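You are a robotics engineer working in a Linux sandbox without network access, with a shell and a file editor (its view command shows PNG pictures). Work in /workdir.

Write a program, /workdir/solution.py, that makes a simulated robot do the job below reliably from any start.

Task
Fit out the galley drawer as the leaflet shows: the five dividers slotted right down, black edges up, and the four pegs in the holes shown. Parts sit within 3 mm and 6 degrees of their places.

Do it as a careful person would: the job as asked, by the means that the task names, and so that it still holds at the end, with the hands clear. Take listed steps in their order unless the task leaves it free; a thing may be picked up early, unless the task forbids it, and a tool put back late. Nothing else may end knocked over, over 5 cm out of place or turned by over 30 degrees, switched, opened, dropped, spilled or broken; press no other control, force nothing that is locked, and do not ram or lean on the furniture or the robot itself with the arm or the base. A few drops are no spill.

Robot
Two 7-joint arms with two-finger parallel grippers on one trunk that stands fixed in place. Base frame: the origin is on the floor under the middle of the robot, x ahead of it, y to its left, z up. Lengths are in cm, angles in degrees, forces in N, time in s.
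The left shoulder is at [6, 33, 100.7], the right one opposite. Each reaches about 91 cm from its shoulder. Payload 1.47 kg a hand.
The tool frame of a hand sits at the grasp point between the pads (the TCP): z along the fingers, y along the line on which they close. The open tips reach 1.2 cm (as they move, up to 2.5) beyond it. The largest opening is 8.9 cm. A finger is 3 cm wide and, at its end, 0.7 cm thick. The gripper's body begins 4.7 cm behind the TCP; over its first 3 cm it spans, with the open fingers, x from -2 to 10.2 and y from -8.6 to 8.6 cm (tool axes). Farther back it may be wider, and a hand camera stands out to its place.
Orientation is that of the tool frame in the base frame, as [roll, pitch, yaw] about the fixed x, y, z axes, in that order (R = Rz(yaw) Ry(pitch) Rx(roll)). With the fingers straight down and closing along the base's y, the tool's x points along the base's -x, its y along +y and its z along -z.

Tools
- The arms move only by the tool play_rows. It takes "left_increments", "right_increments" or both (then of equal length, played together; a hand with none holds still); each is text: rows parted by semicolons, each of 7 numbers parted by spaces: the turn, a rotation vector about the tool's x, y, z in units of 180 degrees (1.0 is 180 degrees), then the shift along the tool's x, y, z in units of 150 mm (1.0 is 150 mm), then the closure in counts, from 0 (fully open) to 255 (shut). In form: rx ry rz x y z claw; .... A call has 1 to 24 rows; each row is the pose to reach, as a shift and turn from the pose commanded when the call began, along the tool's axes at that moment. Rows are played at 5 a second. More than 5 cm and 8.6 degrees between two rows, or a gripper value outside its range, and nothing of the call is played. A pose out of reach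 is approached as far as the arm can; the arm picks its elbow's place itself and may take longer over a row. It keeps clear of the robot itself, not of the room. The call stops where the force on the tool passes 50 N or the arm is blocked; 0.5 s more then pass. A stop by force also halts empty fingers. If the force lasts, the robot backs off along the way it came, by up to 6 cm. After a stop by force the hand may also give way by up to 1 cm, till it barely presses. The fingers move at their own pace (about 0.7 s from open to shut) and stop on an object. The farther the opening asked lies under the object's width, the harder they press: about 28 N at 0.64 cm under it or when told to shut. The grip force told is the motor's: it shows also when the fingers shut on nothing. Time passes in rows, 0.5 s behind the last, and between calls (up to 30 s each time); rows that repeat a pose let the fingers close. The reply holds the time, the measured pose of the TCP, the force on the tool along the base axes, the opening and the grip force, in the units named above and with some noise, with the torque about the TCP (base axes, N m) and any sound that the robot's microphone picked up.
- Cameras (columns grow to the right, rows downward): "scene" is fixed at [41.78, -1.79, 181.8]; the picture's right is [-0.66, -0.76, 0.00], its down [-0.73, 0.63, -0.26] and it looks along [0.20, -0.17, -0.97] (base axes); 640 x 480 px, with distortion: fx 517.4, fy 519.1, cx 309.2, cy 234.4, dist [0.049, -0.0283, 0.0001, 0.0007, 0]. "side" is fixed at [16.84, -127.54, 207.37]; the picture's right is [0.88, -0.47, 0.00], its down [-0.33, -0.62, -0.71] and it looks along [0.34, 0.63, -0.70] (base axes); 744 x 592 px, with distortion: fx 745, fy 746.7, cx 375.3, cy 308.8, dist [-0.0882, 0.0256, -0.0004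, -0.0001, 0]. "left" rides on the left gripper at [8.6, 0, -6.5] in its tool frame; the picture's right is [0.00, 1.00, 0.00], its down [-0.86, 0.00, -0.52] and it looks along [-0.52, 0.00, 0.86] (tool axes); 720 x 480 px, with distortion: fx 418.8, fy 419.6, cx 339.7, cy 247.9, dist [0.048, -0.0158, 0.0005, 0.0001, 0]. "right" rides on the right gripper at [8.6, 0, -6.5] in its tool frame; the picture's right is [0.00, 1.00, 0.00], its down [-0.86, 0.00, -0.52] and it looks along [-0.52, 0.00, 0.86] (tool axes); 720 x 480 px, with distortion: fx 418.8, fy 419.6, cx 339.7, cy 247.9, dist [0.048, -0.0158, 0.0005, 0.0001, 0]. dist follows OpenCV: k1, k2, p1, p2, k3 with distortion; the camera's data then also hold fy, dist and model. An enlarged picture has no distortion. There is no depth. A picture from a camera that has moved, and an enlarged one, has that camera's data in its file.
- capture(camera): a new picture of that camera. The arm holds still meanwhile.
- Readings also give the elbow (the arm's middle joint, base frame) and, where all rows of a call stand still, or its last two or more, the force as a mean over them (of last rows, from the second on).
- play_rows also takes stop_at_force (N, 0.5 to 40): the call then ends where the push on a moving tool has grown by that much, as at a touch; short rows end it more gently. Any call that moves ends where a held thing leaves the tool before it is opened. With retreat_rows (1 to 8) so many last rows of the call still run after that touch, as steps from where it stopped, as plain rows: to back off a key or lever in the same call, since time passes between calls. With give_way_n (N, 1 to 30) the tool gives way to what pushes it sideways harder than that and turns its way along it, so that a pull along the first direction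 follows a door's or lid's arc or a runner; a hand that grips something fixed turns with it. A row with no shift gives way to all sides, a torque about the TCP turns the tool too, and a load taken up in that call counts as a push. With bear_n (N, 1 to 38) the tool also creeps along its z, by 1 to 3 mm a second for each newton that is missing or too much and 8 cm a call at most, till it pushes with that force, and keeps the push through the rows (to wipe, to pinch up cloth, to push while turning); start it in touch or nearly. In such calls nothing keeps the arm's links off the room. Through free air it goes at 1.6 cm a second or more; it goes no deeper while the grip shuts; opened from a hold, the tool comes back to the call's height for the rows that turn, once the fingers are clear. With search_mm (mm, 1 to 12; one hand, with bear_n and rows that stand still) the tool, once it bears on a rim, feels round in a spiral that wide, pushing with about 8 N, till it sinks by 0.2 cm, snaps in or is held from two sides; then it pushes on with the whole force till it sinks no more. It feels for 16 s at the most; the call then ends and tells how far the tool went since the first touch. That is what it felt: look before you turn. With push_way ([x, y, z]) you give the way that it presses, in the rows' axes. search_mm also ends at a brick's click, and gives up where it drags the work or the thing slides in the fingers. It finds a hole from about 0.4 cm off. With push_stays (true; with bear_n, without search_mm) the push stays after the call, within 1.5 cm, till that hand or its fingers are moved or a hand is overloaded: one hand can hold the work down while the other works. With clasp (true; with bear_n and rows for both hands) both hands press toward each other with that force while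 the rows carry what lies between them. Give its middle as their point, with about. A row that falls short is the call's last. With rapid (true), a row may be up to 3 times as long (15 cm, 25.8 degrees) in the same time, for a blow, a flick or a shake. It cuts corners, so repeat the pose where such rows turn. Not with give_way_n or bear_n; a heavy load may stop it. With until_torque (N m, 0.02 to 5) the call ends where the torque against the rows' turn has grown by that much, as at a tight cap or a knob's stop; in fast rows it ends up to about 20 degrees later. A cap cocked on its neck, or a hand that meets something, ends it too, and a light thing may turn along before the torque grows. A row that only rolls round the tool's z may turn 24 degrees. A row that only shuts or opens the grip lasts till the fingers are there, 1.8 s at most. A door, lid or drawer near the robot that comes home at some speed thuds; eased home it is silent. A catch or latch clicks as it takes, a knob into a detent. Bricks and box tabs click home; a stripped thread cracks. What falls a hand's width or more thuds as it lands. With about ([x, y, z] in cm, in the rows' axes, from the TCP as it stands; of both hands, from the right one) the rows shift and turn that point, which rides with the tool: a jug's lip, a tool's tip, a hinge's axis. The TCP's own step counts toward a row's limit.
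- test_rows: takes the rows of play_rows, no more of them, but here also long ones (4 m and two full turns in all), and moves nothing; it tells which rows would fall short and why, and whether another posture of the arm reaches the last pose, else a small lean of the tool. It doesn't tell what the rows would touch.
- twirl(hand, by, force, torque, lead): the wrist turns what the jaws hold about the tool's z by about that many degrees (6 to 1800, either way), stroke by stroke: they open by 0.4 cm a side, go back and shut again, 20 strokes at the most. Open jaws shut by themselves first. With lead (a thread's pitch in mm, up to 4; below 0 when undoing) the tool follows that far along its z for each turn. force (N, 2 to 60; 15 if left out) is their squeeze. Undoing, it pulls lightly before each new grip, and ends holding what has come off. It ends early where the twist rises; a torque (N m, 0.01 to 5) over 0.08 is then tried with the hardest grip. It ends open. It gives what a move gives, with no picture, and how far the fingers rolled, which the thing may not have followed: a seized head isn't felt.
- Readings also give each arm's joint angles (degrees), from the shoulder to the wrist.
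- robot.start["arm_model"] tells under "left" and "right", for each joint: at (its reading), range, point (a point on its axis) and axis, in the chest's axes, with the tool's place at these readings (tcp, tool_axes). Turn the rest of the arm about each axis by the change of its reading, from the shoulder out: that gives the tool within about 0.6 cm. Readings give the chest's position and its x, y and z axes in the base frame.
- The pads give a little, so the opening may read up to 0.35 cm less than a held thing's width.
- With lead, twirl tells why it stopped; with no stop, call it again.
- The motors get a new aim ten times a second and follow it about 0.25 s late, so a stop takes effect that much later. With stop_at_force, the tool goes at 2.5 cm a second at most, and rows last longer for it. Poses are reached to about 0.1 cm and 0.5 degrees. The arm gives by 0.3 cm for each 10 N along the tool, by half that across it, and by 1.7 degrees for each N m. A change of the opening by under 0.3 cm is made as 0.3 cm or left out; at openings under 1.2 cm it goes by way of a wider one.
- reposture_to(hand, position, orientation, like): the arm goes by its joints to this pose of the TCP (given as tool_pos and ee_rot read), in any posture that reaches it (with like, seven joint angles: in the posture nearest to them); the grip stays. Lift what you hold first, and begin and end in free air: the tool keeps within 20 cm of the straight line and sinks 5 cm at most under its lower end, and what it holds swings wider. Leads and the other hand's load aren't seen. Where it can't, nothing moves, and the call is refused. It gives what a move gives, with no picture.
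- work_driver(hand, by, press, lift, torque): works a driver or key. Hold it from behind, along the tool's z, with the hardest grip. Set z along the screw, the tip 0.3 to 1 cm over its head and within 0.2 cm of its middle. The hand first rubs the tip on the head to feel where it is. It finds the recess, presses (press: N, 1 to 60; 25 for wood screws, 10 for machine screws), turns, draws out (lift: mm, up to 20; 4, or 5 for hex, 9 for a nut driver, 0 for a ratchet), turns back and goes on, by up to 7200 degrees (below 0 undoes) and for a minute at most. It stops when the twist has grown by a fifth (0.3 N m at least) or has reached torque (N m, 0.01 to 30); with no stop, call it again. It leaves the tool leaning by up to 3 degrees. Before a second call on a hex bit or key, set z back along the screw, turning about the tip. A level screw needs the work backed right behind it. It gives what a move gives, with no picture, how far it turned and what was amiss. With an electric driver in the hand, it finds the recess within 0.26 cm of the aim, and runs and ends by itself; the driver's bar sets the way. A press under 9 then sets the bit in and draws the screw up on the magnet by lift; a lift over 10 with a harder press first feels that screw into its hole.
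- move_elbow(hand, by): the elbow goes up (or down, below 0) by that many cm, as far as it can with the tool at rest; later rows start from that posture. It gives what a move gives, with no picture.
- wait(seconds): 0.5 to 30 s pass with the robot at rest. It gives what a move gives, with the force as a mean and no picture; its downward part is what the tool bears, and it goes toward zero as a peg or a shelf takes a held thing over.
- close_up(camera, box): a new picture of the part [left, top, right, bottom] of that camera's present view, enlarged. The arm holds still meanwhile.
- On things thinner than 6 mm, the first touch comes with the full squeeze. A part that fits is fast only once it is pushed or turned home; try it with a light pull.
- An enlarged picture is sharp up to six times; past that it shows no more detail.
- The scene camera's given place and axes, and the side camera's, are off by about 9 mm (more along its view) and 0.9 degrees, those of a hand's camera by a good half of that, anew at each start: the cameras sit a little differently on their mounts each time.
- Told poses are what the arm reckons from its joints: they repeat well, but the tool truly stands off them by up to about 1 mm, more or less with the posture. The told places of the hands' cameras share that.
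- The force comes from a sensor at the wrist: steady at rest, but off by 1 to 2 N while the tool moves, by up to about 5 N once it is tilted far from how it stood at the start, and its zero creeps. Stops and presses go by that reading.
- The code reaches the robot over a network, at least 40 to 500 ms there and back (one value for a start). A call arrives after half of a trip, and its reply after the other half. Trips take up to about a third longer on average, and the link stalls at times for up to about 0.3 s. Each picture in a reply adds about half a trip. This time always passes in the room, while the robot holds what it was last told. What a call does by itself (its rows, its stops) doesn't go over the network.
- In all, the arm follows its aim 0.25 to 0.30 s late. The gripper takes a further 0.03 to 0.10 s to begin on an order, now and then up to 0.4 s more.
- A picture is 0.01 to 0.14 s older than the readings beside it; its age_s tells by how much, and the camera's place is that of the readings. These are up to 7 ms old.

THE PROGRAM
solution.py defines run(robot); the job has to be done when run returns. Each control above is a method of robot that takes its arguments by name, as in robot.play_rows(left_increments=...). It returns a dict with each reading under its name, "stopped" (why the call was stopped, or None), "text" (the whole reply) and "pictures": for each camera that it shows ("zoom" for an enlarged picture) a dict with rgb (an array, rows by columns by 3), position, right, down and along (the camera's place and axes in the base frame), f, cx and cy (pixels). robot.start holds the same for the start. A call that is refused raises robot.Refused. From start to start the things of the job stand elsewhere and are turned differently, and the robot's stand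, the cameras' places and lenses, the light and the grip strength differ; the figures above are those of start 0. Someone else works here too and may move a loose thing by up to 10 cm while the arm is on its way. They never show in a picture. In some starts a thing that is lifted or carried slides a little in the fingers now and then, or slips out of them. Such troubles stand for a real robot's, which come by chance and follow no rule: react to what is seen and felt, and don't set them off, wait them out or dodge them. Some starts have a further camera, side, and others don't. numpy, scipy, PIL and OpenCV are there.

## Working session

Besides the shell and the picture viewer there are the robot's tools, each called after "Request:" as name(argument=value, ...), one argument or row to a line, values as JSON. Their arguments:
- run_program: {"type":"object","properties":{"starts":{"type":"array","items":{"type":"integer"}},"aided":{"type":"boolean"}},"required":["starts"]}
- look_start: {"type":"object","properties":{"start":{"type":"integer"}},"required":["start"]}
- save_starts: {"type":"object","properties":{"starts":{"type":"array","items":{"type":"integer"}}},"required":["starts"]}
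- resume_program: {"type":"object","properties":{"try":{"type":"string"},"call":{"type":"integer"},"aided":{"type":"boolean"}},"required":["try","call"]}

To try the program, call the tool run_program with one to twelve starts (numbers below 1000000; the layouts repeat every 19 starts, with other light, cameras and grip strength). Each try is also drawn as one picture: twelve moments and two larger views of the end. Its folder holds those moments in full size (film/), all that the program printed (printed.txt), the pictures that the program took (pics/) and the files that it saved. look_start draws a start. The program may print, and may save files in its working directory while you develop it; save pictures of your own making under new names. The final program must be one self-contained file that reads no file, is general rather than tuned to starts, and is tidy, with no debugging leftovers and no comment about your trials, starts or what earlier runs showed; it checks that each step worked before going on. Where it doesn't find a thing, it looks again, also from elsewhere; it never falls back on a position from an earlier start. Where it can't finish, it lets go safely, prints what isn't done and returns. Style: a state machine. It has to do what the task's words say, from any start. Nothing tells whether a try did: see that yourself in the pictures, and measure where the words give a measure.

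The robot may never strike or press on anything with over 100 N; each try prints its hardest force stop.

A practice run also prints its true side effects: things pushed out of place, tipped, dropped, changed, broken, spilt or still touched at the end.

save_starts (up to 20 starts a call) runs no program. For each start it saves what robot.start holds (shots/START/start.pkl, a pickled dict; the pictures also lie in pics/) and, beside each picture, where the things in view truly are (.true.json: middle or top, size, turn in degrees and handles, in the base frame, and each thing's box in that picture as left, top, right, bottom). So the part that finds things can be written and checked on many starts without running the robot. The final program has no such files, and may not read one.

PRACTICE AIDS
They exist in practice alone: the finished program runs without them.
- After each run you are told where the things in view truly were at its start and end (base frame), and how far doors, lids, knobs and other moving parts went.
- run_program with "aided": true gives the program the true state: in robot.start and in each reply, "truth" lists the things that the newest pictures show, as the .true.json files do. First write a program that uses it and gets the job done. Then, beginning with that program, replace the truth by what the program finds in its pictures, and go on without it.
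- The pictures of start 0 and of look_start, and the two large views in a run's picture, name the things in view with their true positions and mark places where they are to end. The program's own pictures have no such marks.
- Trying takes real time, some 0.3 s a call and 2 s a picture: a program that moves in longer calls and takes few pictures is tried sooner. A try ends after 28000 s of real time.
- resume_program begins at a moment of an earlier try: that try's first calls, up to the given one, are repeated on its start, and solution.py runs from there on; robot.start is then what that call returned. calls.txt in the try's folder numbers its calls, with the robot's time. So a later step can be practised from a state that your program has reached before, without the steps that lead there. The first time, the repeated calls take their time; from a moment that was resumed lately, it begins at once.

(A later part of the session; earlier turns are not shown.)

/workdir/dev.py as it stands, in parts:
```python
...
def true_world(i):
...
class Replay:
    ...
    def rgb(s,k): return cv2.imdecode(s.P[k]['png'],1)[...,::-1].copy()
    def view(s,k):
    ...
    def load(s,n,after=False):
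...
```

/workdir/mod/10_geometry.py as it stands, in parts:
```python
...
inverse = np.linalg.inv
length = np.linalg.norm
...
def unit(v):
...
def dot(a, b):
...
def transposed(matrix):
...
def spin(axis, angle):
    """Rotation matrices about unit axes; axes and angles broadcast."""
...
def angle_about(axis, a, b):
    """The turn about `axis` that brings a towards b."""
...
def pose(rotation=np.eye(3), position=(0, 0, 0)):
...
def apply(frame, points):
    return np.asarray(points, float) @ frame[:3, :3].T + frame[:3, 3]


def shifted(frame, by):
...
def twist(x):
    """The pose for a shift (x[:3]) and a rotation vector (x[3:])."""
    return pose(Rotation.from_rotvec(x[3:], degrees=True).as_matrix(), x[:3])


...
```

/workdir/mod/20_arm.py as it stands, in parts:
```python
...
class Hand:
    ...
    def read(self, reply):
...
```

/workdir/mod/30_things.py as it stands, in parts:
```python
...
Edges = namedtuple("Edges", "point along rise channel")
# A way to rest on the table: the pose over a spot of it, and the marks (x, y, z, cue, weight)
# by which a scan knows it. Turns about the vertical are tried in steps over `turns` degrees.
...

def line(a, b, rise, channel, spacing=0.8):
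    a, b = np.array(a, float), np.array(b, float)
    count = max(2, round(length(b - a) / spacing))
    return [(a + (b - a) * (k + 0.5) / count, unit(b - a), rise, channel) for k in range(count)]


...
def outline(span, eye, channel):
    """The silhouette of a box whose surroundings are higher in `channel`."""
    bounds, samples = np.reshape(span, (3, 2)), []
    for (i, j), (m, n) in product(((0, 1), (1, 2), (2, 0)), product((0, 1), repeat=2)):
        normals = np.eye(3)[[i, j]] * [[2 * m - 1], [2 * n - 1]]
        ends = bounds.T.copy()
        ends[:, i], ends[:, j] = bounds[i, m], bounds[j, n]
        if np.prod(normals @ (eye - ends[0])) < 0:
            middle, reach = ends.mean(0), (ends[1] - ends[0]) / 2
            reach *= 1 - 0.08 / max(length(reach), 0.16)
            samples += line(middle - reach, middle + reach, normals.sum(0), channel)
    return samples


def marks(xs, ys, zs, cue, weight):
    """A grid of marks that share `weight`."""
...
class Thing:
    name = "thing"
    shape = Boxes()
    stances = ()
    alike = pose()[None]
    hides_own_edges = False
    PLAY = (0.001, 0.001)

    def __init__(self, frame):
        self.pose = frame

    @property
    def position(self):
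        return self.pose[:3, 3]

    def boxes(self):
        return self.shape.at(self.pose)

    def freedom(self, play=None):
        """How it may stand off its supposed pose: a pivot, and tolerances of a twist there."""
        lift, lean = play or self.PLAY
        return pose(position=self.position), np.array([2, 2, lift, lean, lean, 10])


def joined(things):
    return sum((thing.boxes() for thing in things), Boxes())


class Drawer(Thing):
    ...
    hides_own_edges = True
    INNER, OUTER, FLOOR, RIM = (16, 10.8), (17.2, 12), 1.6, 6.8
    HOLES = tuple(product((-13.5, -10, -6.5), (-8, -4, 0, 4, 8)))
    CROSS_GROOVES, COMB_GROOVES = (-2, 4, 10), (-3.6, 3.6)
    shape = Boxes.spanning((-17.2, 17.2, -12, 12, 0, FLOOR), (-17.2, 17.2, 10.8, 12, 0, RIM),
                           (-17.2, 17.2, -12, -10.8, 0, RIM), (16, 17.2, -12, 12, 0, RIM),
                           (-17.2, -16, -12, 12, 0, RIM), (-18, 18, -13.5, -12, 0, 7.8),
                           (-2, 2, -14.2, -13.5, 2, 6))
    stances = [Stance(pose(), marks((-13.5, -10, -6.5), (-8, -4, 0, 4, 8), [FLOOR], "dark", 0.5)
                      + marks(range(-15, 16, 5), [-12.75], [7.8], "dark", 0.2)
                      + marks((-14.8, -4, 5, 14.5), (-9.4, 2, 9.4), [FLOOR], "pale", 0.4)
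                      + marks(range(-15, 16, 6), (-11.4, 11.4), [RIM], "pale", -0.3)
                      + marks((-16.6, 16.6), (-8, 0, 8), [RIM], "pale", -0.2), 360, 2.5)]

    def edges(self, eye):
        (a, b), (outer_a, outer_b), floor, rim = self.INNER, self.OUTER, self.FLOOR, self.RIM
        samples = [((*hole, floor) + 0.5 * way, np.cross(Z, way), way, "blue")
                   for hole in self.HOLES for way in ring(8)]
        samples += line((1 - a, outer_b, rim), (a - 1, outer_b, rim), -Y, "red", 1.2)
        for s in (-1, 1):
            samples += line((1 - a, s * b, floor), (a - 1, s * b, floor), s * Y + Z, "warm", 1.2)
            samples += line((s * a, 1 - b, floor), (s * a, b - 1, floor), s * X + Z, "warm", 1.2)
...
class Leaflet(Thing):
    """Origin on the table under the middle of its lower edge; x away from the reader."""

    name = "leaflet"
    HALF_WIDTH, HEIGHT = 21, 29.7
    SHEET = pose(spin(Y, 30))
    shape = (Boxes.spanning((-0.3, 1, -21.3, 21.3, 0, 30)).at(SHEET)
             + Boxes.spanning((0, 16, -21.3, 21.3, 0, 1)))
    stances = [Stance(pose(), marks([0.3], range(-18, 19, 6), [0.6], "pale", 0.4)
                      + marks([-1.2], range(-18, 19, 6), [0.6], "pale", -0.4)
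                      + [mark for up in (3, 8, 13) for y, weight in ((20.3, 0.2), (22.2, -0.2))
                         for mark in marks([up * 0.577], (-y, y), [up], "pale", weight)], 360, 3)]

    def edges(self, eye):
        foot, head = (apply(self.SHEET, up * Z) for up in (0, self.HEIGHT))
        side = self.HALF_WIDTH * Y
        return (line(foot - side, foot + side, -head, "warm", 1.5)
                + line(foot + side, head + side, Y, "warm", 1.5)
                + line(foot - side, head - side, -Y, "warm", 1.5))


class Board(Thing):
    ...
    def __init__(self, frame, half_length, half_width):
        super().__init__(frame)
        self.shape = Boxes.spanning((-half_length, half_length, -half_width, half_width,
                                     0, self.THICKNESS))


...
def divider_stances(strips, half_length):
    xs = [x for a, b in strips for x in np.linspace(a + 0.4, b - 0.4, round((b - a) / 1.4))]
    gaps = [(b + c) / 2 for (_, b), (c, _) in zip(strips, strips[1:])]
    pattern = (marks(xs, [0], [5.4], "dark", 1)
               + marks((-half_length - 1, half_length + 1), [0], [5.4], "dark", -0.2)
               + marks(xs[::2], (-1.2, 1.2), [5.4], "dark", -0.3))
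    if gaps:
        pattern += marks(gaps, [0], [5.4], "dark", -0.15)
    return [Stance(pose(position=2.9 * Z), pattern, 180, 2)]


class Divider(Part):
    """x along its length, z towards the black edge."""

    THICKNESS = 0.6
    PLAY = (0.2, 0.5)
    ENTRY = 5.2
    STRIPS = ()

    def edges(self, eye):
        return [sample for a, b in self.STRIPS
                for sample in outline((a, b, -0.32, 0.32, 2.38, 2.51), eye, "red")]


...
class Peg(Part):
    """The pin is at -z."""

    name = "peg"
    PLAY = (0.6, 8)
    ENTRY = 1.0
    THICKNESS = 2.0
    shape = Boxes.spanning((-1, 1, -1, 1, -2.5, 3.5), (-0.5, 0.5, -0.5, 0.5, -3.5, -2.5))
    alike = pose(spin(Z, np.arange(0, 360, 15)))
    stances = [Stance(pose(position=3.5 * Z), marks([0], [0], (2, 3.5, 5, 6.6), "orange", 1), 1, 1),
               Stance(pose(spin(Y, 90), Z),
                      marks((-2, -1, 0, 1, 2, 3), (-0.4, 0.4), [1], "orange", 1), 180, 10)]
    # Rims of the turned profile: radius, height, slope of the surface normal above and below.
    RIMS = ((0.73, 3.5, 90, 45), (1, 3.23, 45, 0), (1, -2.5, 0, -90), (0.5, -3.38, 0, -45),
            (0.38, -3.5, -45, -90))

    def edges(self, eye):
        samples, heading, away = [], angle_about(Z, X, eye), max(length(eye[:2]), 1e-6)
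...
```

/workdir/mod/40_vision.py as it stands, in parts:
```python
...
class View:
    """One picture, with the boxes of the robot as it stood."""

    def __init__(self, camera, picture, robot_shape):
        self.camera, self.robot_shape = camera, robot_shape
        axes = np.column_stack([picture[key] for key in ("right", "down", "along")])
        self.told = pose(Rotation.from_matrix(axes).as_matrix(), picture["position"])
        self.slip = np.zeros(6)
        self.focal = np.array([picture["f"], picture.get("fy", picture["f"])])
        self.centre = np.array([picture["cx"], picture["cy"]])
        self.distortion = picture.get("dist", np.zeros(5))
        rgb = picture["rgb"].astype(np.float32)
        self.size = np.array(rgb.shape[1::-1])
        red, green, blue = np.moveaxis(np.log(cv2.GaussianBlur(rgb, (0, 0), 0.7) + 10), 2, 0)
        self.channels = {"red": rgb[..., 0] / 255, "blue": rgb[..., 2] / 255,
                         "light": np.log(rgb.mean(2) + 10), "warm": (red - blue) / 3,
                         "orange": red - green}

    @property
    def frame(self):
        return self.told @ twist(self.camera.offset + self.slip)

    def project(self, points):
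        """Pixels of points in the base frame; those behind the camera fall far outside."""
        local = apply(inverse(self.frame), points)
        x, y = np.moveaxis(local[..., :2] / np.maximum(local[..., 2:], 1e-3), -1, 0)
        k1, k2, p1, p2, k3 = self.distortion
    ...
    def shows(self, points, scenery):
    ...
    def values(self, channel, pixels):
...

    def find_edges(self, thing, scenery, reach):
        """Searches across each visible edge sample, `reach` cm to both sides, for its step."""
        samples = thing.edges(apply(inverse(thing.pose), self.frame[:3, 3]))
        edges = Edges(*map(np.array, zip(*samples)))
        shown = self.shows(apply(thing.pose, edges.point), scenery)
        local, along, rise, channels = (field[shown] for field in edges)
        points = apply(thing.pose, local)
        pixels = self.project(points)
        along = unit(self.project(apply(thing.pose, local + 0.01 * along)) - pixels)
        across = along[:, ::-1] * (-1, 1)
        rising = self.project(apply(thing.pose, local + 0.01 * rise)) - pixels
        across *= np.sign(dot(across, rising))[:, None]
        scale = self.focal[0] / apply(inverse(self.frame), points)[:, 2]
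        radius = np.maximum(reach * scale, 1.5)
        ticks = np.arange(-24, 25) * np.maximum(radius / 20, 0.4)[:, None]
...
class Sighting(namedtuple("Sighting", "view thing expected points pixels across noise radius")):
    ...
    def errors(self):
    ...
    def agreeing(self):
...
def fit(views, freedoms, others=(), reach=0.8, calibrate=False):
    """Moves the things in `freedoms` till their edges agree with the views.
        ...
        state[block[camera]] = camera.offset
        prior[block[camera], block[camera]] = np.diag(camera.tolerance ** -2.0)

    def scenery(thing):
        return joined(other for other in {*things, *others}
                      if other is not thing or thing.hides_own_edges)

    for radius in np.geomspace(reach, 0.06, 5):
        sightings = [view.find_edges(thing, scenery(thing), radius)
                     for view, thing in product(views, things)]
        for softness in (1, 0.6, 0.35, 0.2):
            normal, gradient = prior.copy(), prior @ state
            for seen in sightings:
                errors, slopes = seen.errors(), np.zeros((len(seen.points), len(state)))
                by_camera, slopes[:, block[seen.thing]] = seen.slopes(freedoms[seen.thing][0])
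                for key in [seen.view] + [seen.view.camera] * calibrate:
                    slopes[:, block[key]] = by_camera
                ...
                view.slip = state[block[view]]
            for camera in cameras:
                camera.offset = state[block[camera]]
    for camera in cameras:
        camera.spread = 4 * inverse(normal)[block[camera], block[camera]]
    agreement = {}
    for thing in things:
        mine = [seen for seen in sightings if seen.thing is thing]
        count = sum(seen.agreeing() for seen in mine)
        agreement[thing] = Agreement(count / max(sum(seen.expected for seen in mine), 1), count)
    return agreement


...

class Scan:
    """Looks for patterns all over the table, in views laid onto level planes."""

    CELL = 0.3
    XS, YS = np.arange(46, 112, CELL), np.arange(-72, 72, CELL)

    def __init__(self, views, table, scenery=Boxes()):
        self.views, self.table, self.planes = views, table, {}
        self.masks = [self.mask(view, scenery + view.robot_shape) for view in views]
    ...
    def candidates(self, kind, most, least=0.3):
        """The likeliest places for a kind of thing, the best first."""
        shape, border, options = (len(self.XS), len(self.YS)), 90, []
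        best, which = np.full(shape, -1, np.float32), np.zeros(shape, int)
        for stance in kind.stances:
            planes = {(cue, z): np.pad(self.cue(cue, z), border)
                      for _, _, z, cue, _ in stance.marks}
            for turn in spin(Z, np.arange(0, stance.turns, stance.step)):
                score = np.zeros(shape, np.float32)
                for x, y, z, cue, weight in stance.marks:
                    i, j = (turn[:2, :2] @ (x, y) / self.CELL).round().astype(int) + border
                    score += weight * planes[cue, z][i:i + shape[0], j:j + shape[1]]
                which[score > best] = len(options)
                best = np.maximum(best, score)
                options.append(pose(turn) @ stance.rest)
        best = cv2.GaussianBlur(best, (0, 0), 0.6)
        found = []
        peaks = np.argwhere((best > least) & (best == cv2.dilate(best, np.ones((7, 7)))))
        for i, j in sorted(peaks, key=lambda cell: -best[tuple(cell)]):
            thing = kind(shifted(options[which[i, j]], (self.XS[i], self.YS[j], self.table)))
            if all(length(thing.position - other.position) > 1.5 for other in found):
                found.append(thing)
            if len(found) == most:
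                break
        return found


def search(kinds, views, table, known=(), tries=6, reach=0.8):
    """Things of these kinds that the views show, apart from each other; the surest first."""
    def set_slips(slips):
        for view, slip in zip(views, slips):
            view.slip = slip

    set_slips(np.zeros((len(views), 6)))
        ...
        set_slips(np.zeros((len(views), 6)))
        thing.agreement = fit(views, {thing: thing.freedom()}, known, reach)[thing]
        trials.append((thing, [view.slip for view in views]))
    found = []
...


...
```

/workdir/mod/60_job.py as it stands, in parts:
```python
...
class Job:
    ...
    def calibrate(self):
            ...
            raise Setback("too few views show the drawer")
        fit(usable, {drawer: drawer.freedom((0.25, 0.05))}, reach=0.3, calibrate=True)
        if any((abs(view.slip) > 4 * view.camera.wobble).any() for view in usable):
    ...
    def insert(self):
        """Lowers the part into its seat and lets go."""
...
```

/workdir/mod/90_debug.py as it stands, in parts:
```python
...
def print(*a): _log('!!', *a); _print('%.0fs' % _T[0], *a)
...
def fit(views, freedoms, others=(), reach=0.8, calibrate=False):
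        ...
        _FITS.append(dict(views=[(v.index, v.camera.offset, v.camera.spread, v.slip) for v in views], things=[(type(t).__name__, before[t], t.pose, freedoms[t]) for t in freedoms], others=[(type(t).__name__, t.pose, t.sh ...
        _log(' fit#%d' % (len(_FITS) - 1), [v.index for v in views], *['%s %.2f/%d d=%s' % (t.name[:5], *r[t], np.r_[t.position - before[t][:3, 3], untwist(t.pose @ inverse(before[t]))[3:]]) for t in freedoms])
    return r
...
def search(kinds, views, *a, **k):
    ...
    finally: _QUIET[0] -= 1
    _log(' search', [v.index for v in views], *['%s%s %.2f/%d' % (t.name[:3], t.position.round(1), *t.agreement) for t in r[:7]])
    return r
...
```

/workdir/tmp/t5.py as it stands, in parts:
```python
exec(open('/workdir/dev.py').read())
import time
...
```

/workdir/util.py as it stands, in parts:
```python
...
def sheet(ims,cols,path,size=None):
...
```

View /workdir/tmp/a.png

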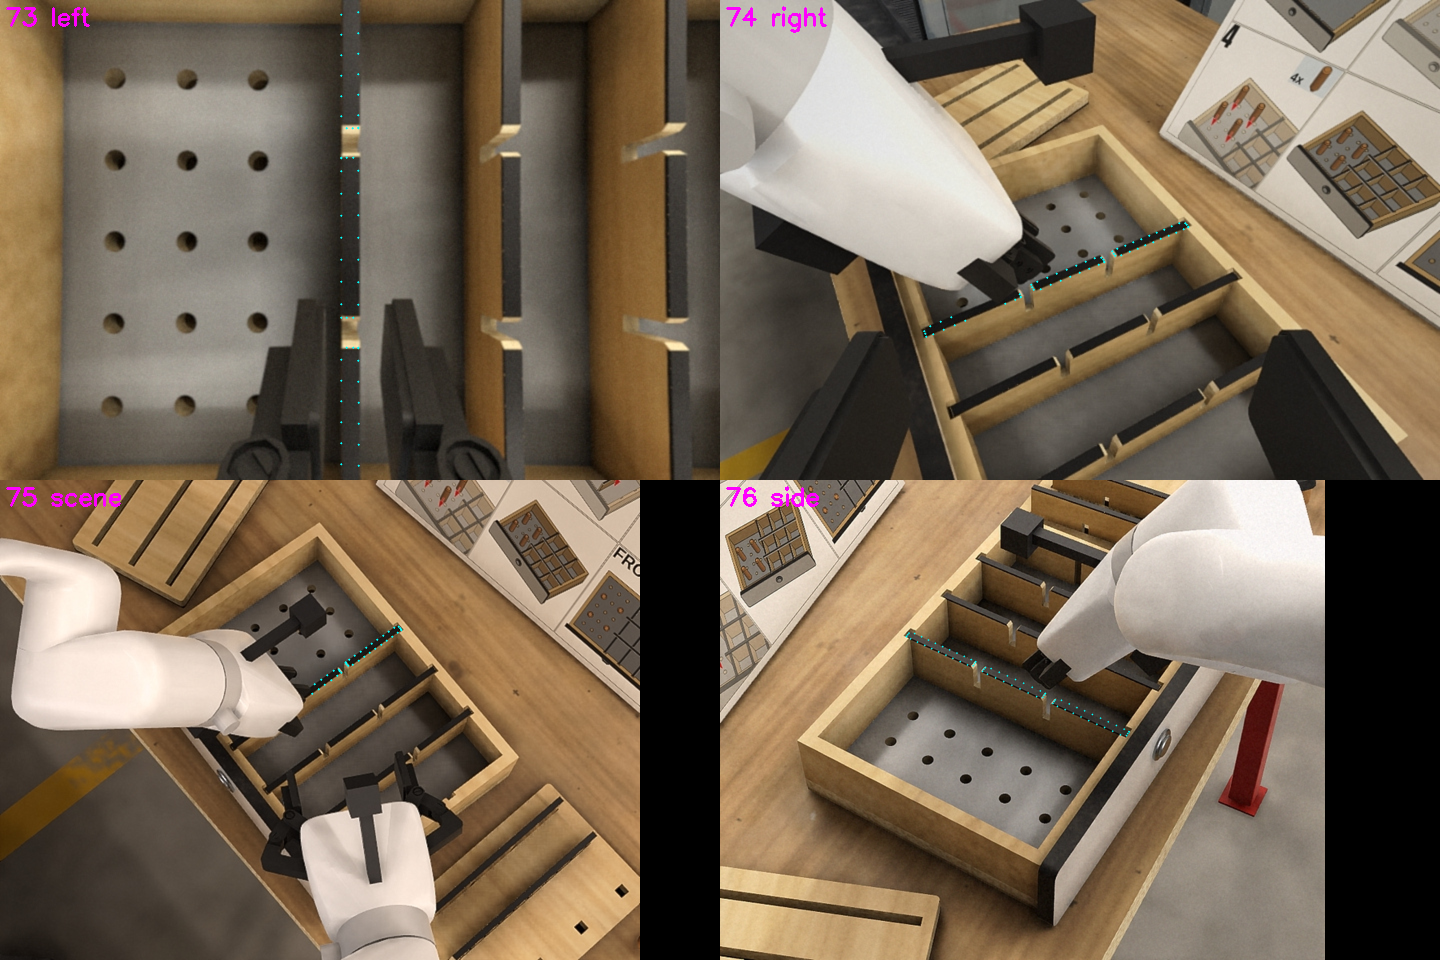

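View /workdir/tmp/b.png

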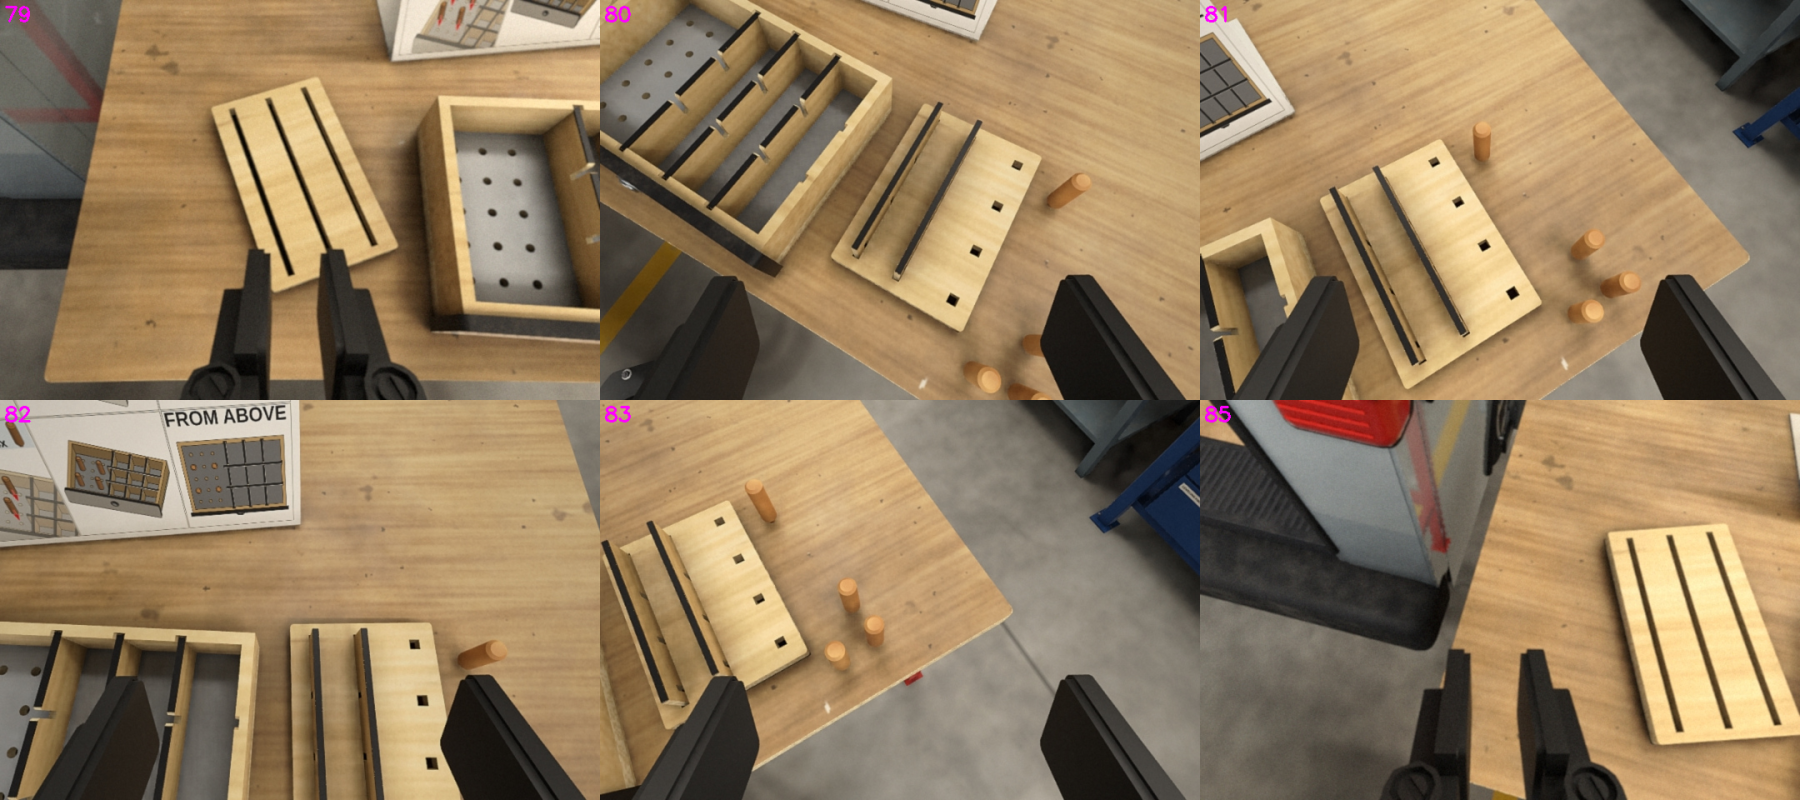

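```bash
cd /workdir && cat > tmp/a1.py <<'EOF'
exec(open('/workdir/dev.py').read())
R=Replay(8,16)
views,fr,others,reach=R.load(22,False)
s,w=true_world(16)
pegs=[p for p in w.parts if type(p) is Peg]
rows=[]
for k in (77,78,81,83):
    v=R.view(k); rgb=R.rgb(k)
    u=v.project(np.array([p.position for p in pegs[:3]])).mean(0); h=int(v.focal[0]*9/length(v.frame[:3,3]-pegs[0].position)); x,y=u.astype(int)
    sc=360/(2*h)
    def cr(im): return cv2.resize(im[y-h:y+h,x-h:x+h],(360,360),interpolation=cv2.INTER_CUBIC)
    a=cr(rgb); b=a.copy()
    for p in pegs:
        P=apply(p.pose,np.array([e[0] for e in p.edges(apply(inverse(p.pose),v.frame[:3,3]))]))
        for q in v.project(P): cv2.circle(b,tuple(((q-(x-h,y-h)+.5)*sc-.5).round().astype(int).tolist()),1,(0,255,255),-1)
    o=cr(v.channels['orange']); o=np.clip((o-np.median(o))*500+90,0,255).astype(np.uint8)
    wv=cr(v.channels['warm']); wv=np.clip((wv-np.median(wv))*800+90,0,255).astype(np.uint8)
    rows+=[a,b,o,wv]
sheet(rows,4,'tmp/a.png')
EOF
python tmp/a1.py
```

```text
(no output)
```

View /workdir/tmp/a.png

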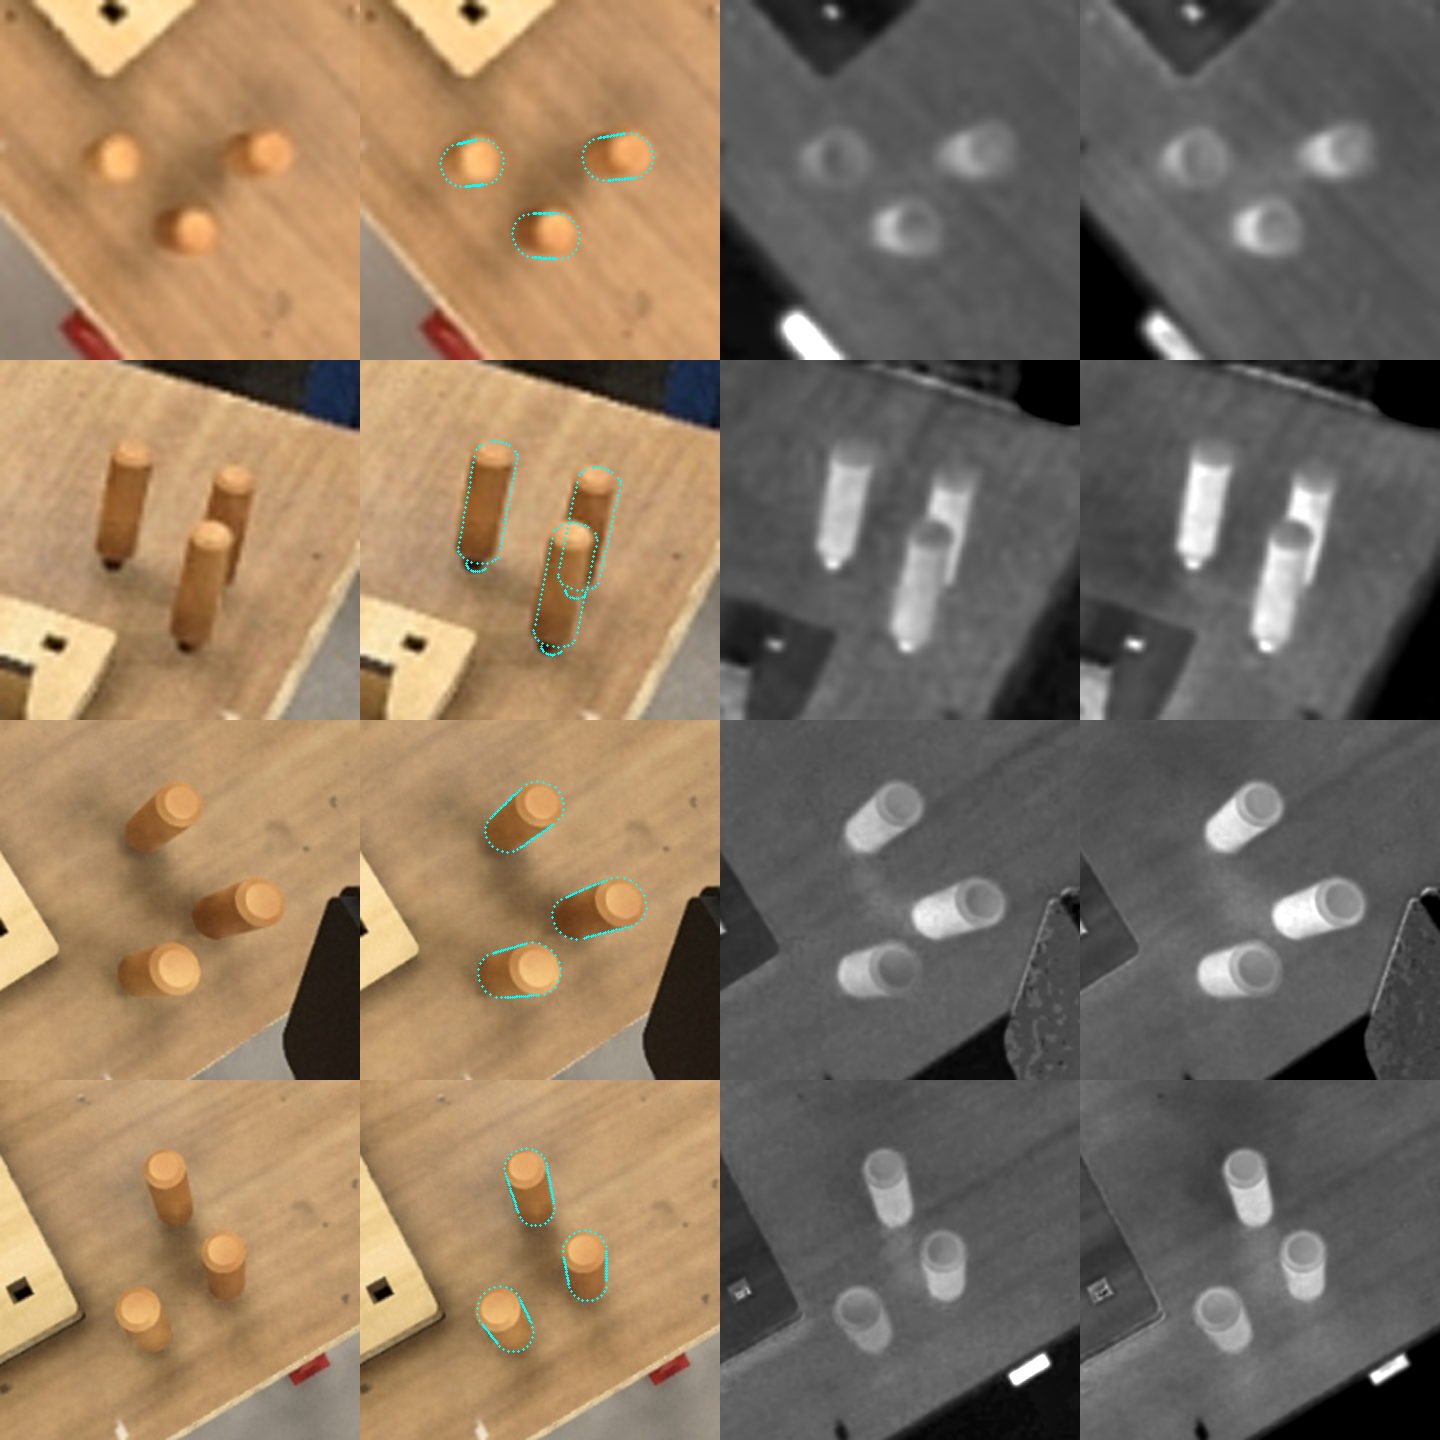

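```bash
cd /workdir && cat > tmp/a1.py <<'EOF'
exec(open('/workdir/dev.py').read())
R=Replay(8,16)
views,fr,others,reach=R.load(22,False)
s,w=true_world(16)
pegs=[p for p in w.parts if type(p) is Peg]
views=[R.view(k) for k in range(77,82)]
known=[w.drawer,w.leaflet]+[p for p in w.parts if type(p) is Comb]
for p in pegs:
    for v in views: v.slip=np.zeros(6)
    b=p.pose; a=fit(views,{p:p.freedom()},known,.8)[p]; print(b[:3,3],a,p.position-b[:3,3],p.pose[:3,2],[ (s.expected,len(s.points),s.agreeing()) for s in [v.find_edges(p,joined(known),.06) for v in views]])
for v in views: v.slip=np.zeros(6)
for p in Scan(views,74,joined(known)).candidates(Peg,10):
    for v in views: v.slip=np.zeros(6)
    b=p.pose; a=fit(views,{p:p.freedom()},known,.8)[p]; print(b[:3,3],b[:3,2],a,p.position,p.pose[:3,2])
EOF
python tmp/a1.py
```

```text
[ 57.3 -52.7  77.5] Agreement(share=0.7488584474885844, count=164) [0.1  0.05 0.1 ] [ 0. -0.  1.] [(60, 54, 39), (72, 52, 42), (0, 0, 0), (27, 27, 27), (60, 60, 60)]
[ 56.9 -48.1  77.5] Agreement(share=0.7103174603174603, count=179) [0.13 0.35 0.64] [-0. -0.  1.] [(60, 39, 32), (72, 66, 44), (0, 0, 0), (60, 56, 53), (60, 55, 45)]
[ 62.3 -52.3  77.5] Agreement(share=0.9004524886877828, count=199) [0.06 0.14 0.25] [-0.  0.  1.] [(60, 60, 50), (72, 72, 65), (0, 0, 0), (29, 29, 27), (60, 60, 59)]
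[ 78.4 -48.8  77.5] Agreement(share=0.8571428571428571, count=216) [0.12 0.06 0.22] [ 0.01 -0.01  1.  ] [(60, 58, 56), (72, 65, 55), (0, 0, 0), (60, 57, 54), (60, 59, 55)]
[ 77.8 -48.   77.5] [0. 0. 1.] Agreement(share=0.8452380952380952, count=213) [ 78.53 -48.78  77.64] [ 0.01 -0.01  1.  ]
[ 61.9 -51.3  77.5] [0. 0. 1.] Agreement(share=0.8823529411764706, count=195) [ 62.38 -52.2   77.65] [-0.    0.01  1.  ]
[ 56.8 -51.9  77.5] [0. 0. 1.] Agreement(share=0.6238532110091743, count=136) [ 57.45 -52.69  77.23] [-0.02 -0.    1.  ]
[ 56.8 -47.1  77.5] [0. 0. 1.] Agreement(share=0.2757201646090535, count=67) [ 57.04 -47.75  77.07] [0.05 0.26 0.96]
[ 63.1 -54.3  75. ] [-0.34  0.94  0.  ] Agreement(share=0.43103448275862066, count=100) [ 63.01 -54.71  75.69] [-0.23  0.97  0.05]
[70.9 10.5 75. ] [-0.98  0.17  0.  ] Agreement(share=0.3096774193548387, count=48) [71.4  10.67 74.82] [-0.97  0.19  0.17]
[ 59.8 -52.2  75. ] [1. 0. 0.] Agreement(share=0.32, count=88) [ 59.75 -52.58  75.54] [0.98 0.1  0.15]
[68.8 10.5 75. ] [1. 0. 0.] Agreement(share=0.3227848101265823, count=51) [68.77 10.82 74.79] [0.99 0.02 0.1 ]
[72.7 10.2 75. ] [-0.98  0.17  0.  ] Agreement(share=0.1218274111675127, count=24) [75.82 11.93 75.34] [-1.   -0.09 -0.03]
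[50.8 10.2 77.5] [0. 0. 1.] Agreement(share=0.28225806451612906, count=35) [50.36 10.75 77.45] [-0.05 -0.15  0.99]
```

```bash
cd /workdir && python - <<'EOF'
def sub(p,*pairs):
    s=open(p).read()
    for a,b in pairs:
        if isinstance(a,tuple):
            i=s.index(a[0]); j=s.index(a[1],i); s=s[:i]+b+s[j:]
        else:
            assert s.count(a)==1,(a,s.count(a)); s=s.replace(a,b)
    open(p,'w').write(s)
import inspect
open('/workdir/ed.py','w').write('''def sub(p,*pairs):
    p='/workdir/mod/'+[f for f in __import__('os').listdir('/workdir/mod') if f.startswith(p)][0]
    s=open(p).read()
    for a,b in pairs:
        if isinstance(a,tuple):
            i=s.index(a[0]); j=s.index(a[1],i) if a[1] else len(s); s=s[:i]+b+s[j:]
        else:
            assert s.count(a)==1,(a,s.count(a)); s=s.replace(a,b)
    open(p,'w').write(s)
''')
EOF
python - <<'EOF'
import sys; sys.path.insert(0,'/workdir')
from ed import sub
sub('10',
('''    """The pose for a shift (x[:3]) and a rotation vector (x[3:])."""
    return pose(Rotation.from_rotvec(x[3:], degrees=True).as_matrix(), x[:3])''',
'''    """The pose for a shift (x[:3]) and a rotation vector (x[3:]), or a stack of them."""
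    return pose(spin(unit(x[..., 3:]), length(x[..., 3:], axis=-1)), x[..., :3])'''),
('''    return np.asarray(points, float) @ frame[:3, :3].T + frame[:3, 3]
''','''    """Points of a frame in that frame's parent; for a stack of frames, one set for each."""
    origin = frame[:, None, :3, 3] if frame.ndim > 2 else frame[:3, 3]
    return np.asarray(points, float) @ transposed(frame[..., :3, :3]) + origin
'''))
sub('30',
(('# A way to rest','def line'),'''# A way to rest on the table: the pose over a spot of it, the tolerances of that pose, and the
# marks (x, y, z, cue, weight) by which a scan knows it, tried at these turns about the vertical.
Stance = namedtuple("Stance", "rest play marks turns")


'''),
('count = max(2, round','count = max(3, round'),
('''        if np.prod(normals @ (eye - ends[0])) < 0:
            middle, reach = ends.mean(0), (ends[1] - ends[0]) / 2
            reach *= 1 - 0.08 / max(length(reach), 0.16)
''','''        middle, reach = ends.mean(0), (ends[1] - ends[0]) / 2
        if np.prod(normals @ (eye - middle)) < 0 and length(reach) > 0.2:
            reach *= 1 - 0.08 / length(reach)
'''),
(('    PLAY = (0.001, 0.001)','    @property'),'''
    def __init__(self, frame, play=None):
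        self.pose, self.play = frame, play or self.stances[0].play
        self.agreement = None

'''),
(('    def freedom(self','def joined'),'''    def freedom(self, play=None):
        """How it may stand off its supposed pose: a level pivot, and tolerances of a twist there."""
        along = self.pose[:3, 0 if abs(self.pose[2, 0]) < 0.7 else 2]
        return pose(spin(Z, angle_about(Z, X, along)), self.position), np.array(play or self.play)


'''),
('    stances = [Stance(pose(), marks((-13.5','    stances = [Stance(pose(), FLAT_PLAY,\n                      marks((-13.5'),
('"pale", -0.2), 360, 2.5)]','"pale", -0.2),\n                      np.arange(0, 360, 2.5))]'),
('    stances = [Stance(pose(), marks([0.3]','    stances = [Stance(pose(), FLAT_PLAY, marks([0.3]'),
('"pale", weight)], 360, 3)]','"pale", weight)],\n                      range(0, 360, 3))]'),
('Stance = namedtuple("Stance", "rest play marks turns")\n','Stance = namedtuple("Stance", "rest play marks turns")\nFLAT_PLAY = (1.5, 1.5, 0.001, 0.001, 0.001, 5)\n'),
('''        super().__init__(frame)
        self.shape''','''        super().__init__(frame, FLAT_PLAY)
        self.shape'''),
('''    def __init__(self, frame):
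        super().__init__(frame)
        self.seat''','''    def __init__(self, frame, play=None):
        super().__init__(frame, play)
        self.seat'''),
('Stance(pose(position=2.9 * Z), pattern, 180, 2)','Stance(pose(position=2.9 * Z), (1.5, 0.4, 0.05, 0.5, 0.1, 2), pattern, range(0, 180, 2))'),
('    PLAY = (0.2, 0.5)\n',''),('    PLAY = (0.6, 8)\n',''),
(('    stances = [Stance(pose(position=3.5','    # Rims'),'''    stances = [Stance(pose(position=4.1 * Z), (0.8, 0.8, 0.6, 0.5, 0.5, 0.1),
                      marks([0], [0], (2, 3.5, 5, 6.6), "orange", 1), [0]),
               Stance(pose(spin(Y, 90), Z), (1, 0.6, 0.03, 0.1, 0.3, 10),
                      marks(range(-2, 4), (-0.4, 0.4), [1], "orange", 1), range(0, 360, 10))]
'''))
sub('40',
(('    def find_edges','        points = apply(thing.pose, local)'),'''    def visible_edges(self, thing, scenery):
        samples = thing.edges(apply(inverse(thing.pose), self.frame[:3, 3]))
        edges = Edges(*map(np.array, zip(*samples)))
        shown = self.shows(apply(thing.pose, edges.point), scenery)
        return Edges(*(field[shown] for field in edges))

    def support(self, edges, poses, width):
        """For each pose of a thing, a soft count of its edge samples that lie on a step."""
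        sight = apply(inverse(poses[0]), self.frame[:3, 3]) - edges.point
        across = unit(np.cross(sight, edges.along))
        across *= (np.sign(dot(across, edges.rise))
                   * np.maximum(width, 1.2 * length(sight, axis=1) / self.focal[0]))[:, None]
        total = np.zeros(len(poses))
        for channel in set(edges.channel):
            i = edges.channel == channel
            high, low = (self.values(channel, self.project(apply(poses, edges.point[i] + way)))
                         for way in (across[i], -across[i]))
            total += np.tanh((high - low) / self.STEPS[channel]).sum(1)
        return total

    def find_edges(self, thing, scenery, reach):
        """Searches across each visible edge sample, `reach` cm to both sides, for its step."""
        local, along, rise, channels = self.visible_edges(thing, scenery)
'''),
('''    """One picture, with the boxes of the robot as it stood."""
''','''    """One picture, with the boxes of the robot as it stood."""

    STEPS = {"red": 0.12, "blue": 0.1, "warm": 0.05, "orange": 0.08}
'''),
('''    def scenery(thing):
        return joined(other for other in {*things, *others}
                      if other is not thing or thing.hides_own_edges)

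''',''),
('scenery(thing), radius)','thing.screens([*things, *others]), radius)'),
(('        count = sum(seen.agreeing()','class Scan'),'''        counts = np.array([(seen.agreeing(), seen.expected) for seen in mine])
        count, expected = counts.sum(0)
        agreement[thing] = Agreement(count / max(expected, 1), count,
                                     (counts[:, 0] > np.maximum(counts[:, 1] / 2, 5)).sum())
    return agreement


class Agreement(namedtuple("Agreement", "share count views")):
    """How many of a thing's visible edge samples lie on edges, and in how many views most do."""

    @property
    def good(self):
        return self.share > 0.55 and self.count >= 12

    @property
    def worth(self):
        return self.count * (2 - 1 / max(self.share, 0.1))


def snap(views, thing, freedom, others=()):
    """Moves a thing, within its freedom, to where most of its edge samples lie on steps."""
    (pivot, tolerance), random = freedom, np.random.default_rng(0)
    edges = [view.visible_edges(thing, thing.screens(others)) for view in views]
    best = np.zeros((1, 6))
    for count, spread, width in ((1500, 1, 0.3), (400, 0.35, 0.25), (300, 0.12, 0.15)):
        trials = np.r_[best, best[random.integers(len(best), size=count)]
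                       + random.normal(size=(count, 6)) * tolerance * spread]
        poses = pivot @ twist(trials) @ inverse(pivot) @ thing.pose
        scores = (sum(view.support(mine, poses, width) for view, mine in zip(views, edges))
                  - ((trials / tolerance) ** 2).sum(1))
        best = trials[np.argsort(-scores)[:10]]
    thing.pose = poses[scores.argmax()]


def measure(views, thing, others=(), reach=0.25):
    """Finds the pose of a thing that stands near where it is supposed to."""
    snap(views, thing, thing.freedom(), others)
    thing.agreement = fit(views, {thing: thing.freedom()}, others, reach)[thing]
    return thing.agreement


'''),
('for turn in spin(Z, np.arange(0, stance.turns, stance.step)):','for turn in spin(Z, stance.turns):'),
('options.append(pose(turn) @ stance.rest)','options.append((pose(turn) @ stance.rest, stance.play))'),
('''            thing = kind(shifted(options[which[i, j]], (self.XS[i], self.YS[j], self.table)))
''','''            rest, play = options[which[i, j]]
            thing = kind(shifted(rest, (self.XS[i], self.YS[j], self.table)), play)
'''),
('tries=6, reach=0.8):','tries=6, reach=0.25):'),
('thing.agreement = fit(views, {thing: thing.freedom()}, known, reach)[thing]\n        trials','measure(views, thing, known, reach)\n        trials'))
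sub('30',('''    def freedom(self''','''    def screens(self, things):
        """The boxes that may hide its edges."""
        return joined({*things, self} - (set() if self.hides_own_edges else {self}))

    def freedom(self'''))
sub('60',('drawer.freedom((0.25, 0.05))','drawer.freedom((2, 2, 0.25, 0.05, 0.05, 5))'))
sub('90',("'%s %.2f/%d d=%s'","'%s %.2f/%d/%d d=%s'"),("'%s%s %.2f/%d' %","'%s%s %.2f/%d/%d' %"))
EOF
cat > tmp/a1.py <<'EOF'
exec(open('/workdir/dev.py').read())
import time
for st,sets in ((16,[range(18,23),range(18,27),range(57,62),range(77,82),range(77,86)]),(1,[range(18,23)])):
    R=Replay(8,st); R.load(3); R.load(5); s,w=true_world(st)
    for ks in sets:
        views=[R.view(k) for k in ks]; known=[w.drawer,w.leaflet]
        for kinds in ((Cross,Comb),(Peg,)):
            t=time.time(); f=search(kinds,views,74,known,10)
            print(ks,'%.1fs'%(time.time()-t),*['%s%s %.2f/%d/%d'%(t.name[:3],(t.position-min(w.parts,key=lambda p:length(p.position-t.position)).position).round(1),*t.agreement) for t in f])
            known=known+f
EOF
python tmp/a1.py
```

```text
range(18, 23) 3.6s com[ 0.1  0.1 -0. ] 0.99/222/4 cro[ 0.   0.2 -0. ] 0.97/198/3 cro[-0.   0.1  0. ] 0.97/198/3 com[ 0.1  0.1 -0. ] 0.92/206/4 cro[ 0.   0.2 -0. ] 0.94/191/3 com[ 3.8 37.4  0. ] 0.75/21/1
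range(18, 23) 2.7s peg[ 0.4 -0.1 -0.2] 0.87/220/4 peg[ 0.1  0.  -0.1] 0.90/199/4 peg[0.1 0.  0. ] 0.78/169/4 peg[0.1 0.3 0.5] 0.67/170/4
range(18, 27) 6.2s com[ 0.1  0.1 -0. ] 0.99/317/6 com[ 0.1  0.1 -0.1] 0.94/320/7 cro[-0.   0.2  0. ] 0.95/310/5 cro[0.  0.2 0. ] 0.93/297/5 cro[0.  0.1 0. ] 0.91/304/5
range(18, 27) 3.6s peg[ 0.4 -0.1 -0.3] 0.89/334/6 peg[ 0.1 -0.  -0.1] 0.93/260/5 peg[ 0.1  0.  -0.1] 0.81/224/5 peg[0.1 0.2 0.3] 0.70/217/5
range(57, 62) 3.7s com[ 0.1  0.1 -0. ] 1.00/223/4 cro[0.  0.2 0. ] 0.96/196/3 com[ 0.1  0.1 -0.1] 0.91/204/4
range(57, 62) 2.5s peg[ 0.3 -0.  -0.1] 0.87/218/4 peg[ 0.1 -0.  -0.1] 0.89/197/4 peg[0.1 0.  0. ] 0.76/165/4 peg[0.1 0.3 0.5] 0.66/167/4
range(77, 82) 3.4s com[ 0.1  0.1 -0. ] 1.00/224/4 com[ 0.1  0.1 -0.1] 0.91/203/4 com[ 3.8 37.4 -0. ] 0.61/17/1
range(77, 82) 2.6s peg[ 0.3 -0.1 -0.2] 0.88/221/4 peg[ 0.1 -0.  -0.1] 0.88/195/4 peg[ 0.1 -0.  -0.1] 0.77/168/4 peg[0.1 0.3 0.5] 0.69/173/4
range(77, 86) 6.4s com[ 0.   0.1 -0. ] 1.00/318/6 com[ 0.1  0.1 -0. ] 0.94/320/7 com[-2.6  1.3 -0.1] 0.59/162/3 com[-1.7  1.2 -0.1] 0.55/151/3
range(77, 86) 4.1s peg[ 0.3 -0.1 -0.2] 0.89/337/6 peg[ 0.1 -0.  -0.1] 0.91/256/5 peg[ 0.1  0.  -0.1] 0.80/223/5 peg[0.1 0.2 0.5] 0.72/224/5
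range(18, 23) 3.8s com[ 0.2  0.1 -0.1] 0.97/192/4 cro[ 0.1  0.1 -0. ] 0.93/189/3 cro[ 0.  0. -0.] 0.93/189/3 cro[-0.   0.1 -0. ] 0.93/189/3 com[ 0.2  0.1 -0.1] 0.90/184/4
range(18, 23) 2.6s peg[ 0.2  0.1 -0. ] 0.83/207/4 peg[ 0.  -0.   0.8] 0.75/181/4 peg[0.1 0.1 0.3] 0.69/166/4 peg[ 0.2 -0.2  0.1] 0.70/98/2 peg[-16.7  -2.7   1.1] 0.68/41/1
```

```bash
cd /workdir && cat > tmp/a2.py <<'EOF'
exec(open('/workdir/dev.py').read())
for st in (16,1):
    R=Replay(8,st); views,fr,others,reach=R.load(0,True); d=list(fr)[0]
    for k in (3,4,15,16,18,19):
        v=R.view(k); s=v.find_edges(d,d.boxes(),0.3); e=s.errors(); ok=abs(e)<1.5
        print(st,k,v.camera.name,v.size,v.focal,v.centre,np.linalg.lstsq(s.across[ok],e[ok],rcond=None)[0],ok.mean().round(2),e[ok].std().round(2))
print({k:v for k,v in R.P[3].items() if k not in('png','shape')})
EOF
python tmp/a2.py
```

```text
16 3 scene [640 480] [1060.4 1060.4] [317.9 362.7] [ 0.01 -0.04] 0.98 0.19
16 4 side [744 590] [1498.3 1498.3] [375.2 218.9] [-0.   -0.01] 0.97 0.19
16 15 scene [640 480] [1060.4 1060.4] [317.9 362.7] [ 0.01 -0.04] 0.98 0.18
16 16 side [744 590] [1498.3 1498.3] [375.2 218.9] [-0.02  0.01] 0.96 0.19
16 18 scene [640 480] [383.7 385. ] [309.2 234.4] [0.28 0.06] 0.99 0.29
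16 19 side [744 592] [602.7 604.1] [375.3 308.8] [0.22 0.25] 0.97 0.38
1 3 scene [640 480] [1705.1 1705.1] [308.9 351. ] [-0.04 -0.04] 1.0 0.24
1 4 side [744 590] [1881.6 1881.6] [380.3 283. ] [ 0.01 -0.02] 0.99 0.26
1 15 scene [640 480] [1705.1 1705.1] [308.9 351. ] [-0.02 -0.05] 0.99 0.23
1 16 side [744 590] [1881.6 1881.6] [380.3 283. ] [ 0.02 -0.02] 0.99 0.26
1 18 scene [640 480] [654.2 656.4] [309.2 234.4] [ 0.23 -0.  ] 0.99 0.33
1 19 side [744 592] [745.  746.7] [375.3 308.8] [0.32 0.2 ] 0.98 0.36
{'position': array([ 26.36,  -7.65, 230.3 ]), 'right': array([ 0.42, -0.91,  0.  ]), 'down': array([-0.88, -0.4 , -0.26]), 'along': array([ 0.24,  0.11, -0.96]), 'f': 1705.1, 'cx': 308.9, 'cy': 351.0, 'age_s': 0.114, 'cam': 'scene', 't': 7.6}
```

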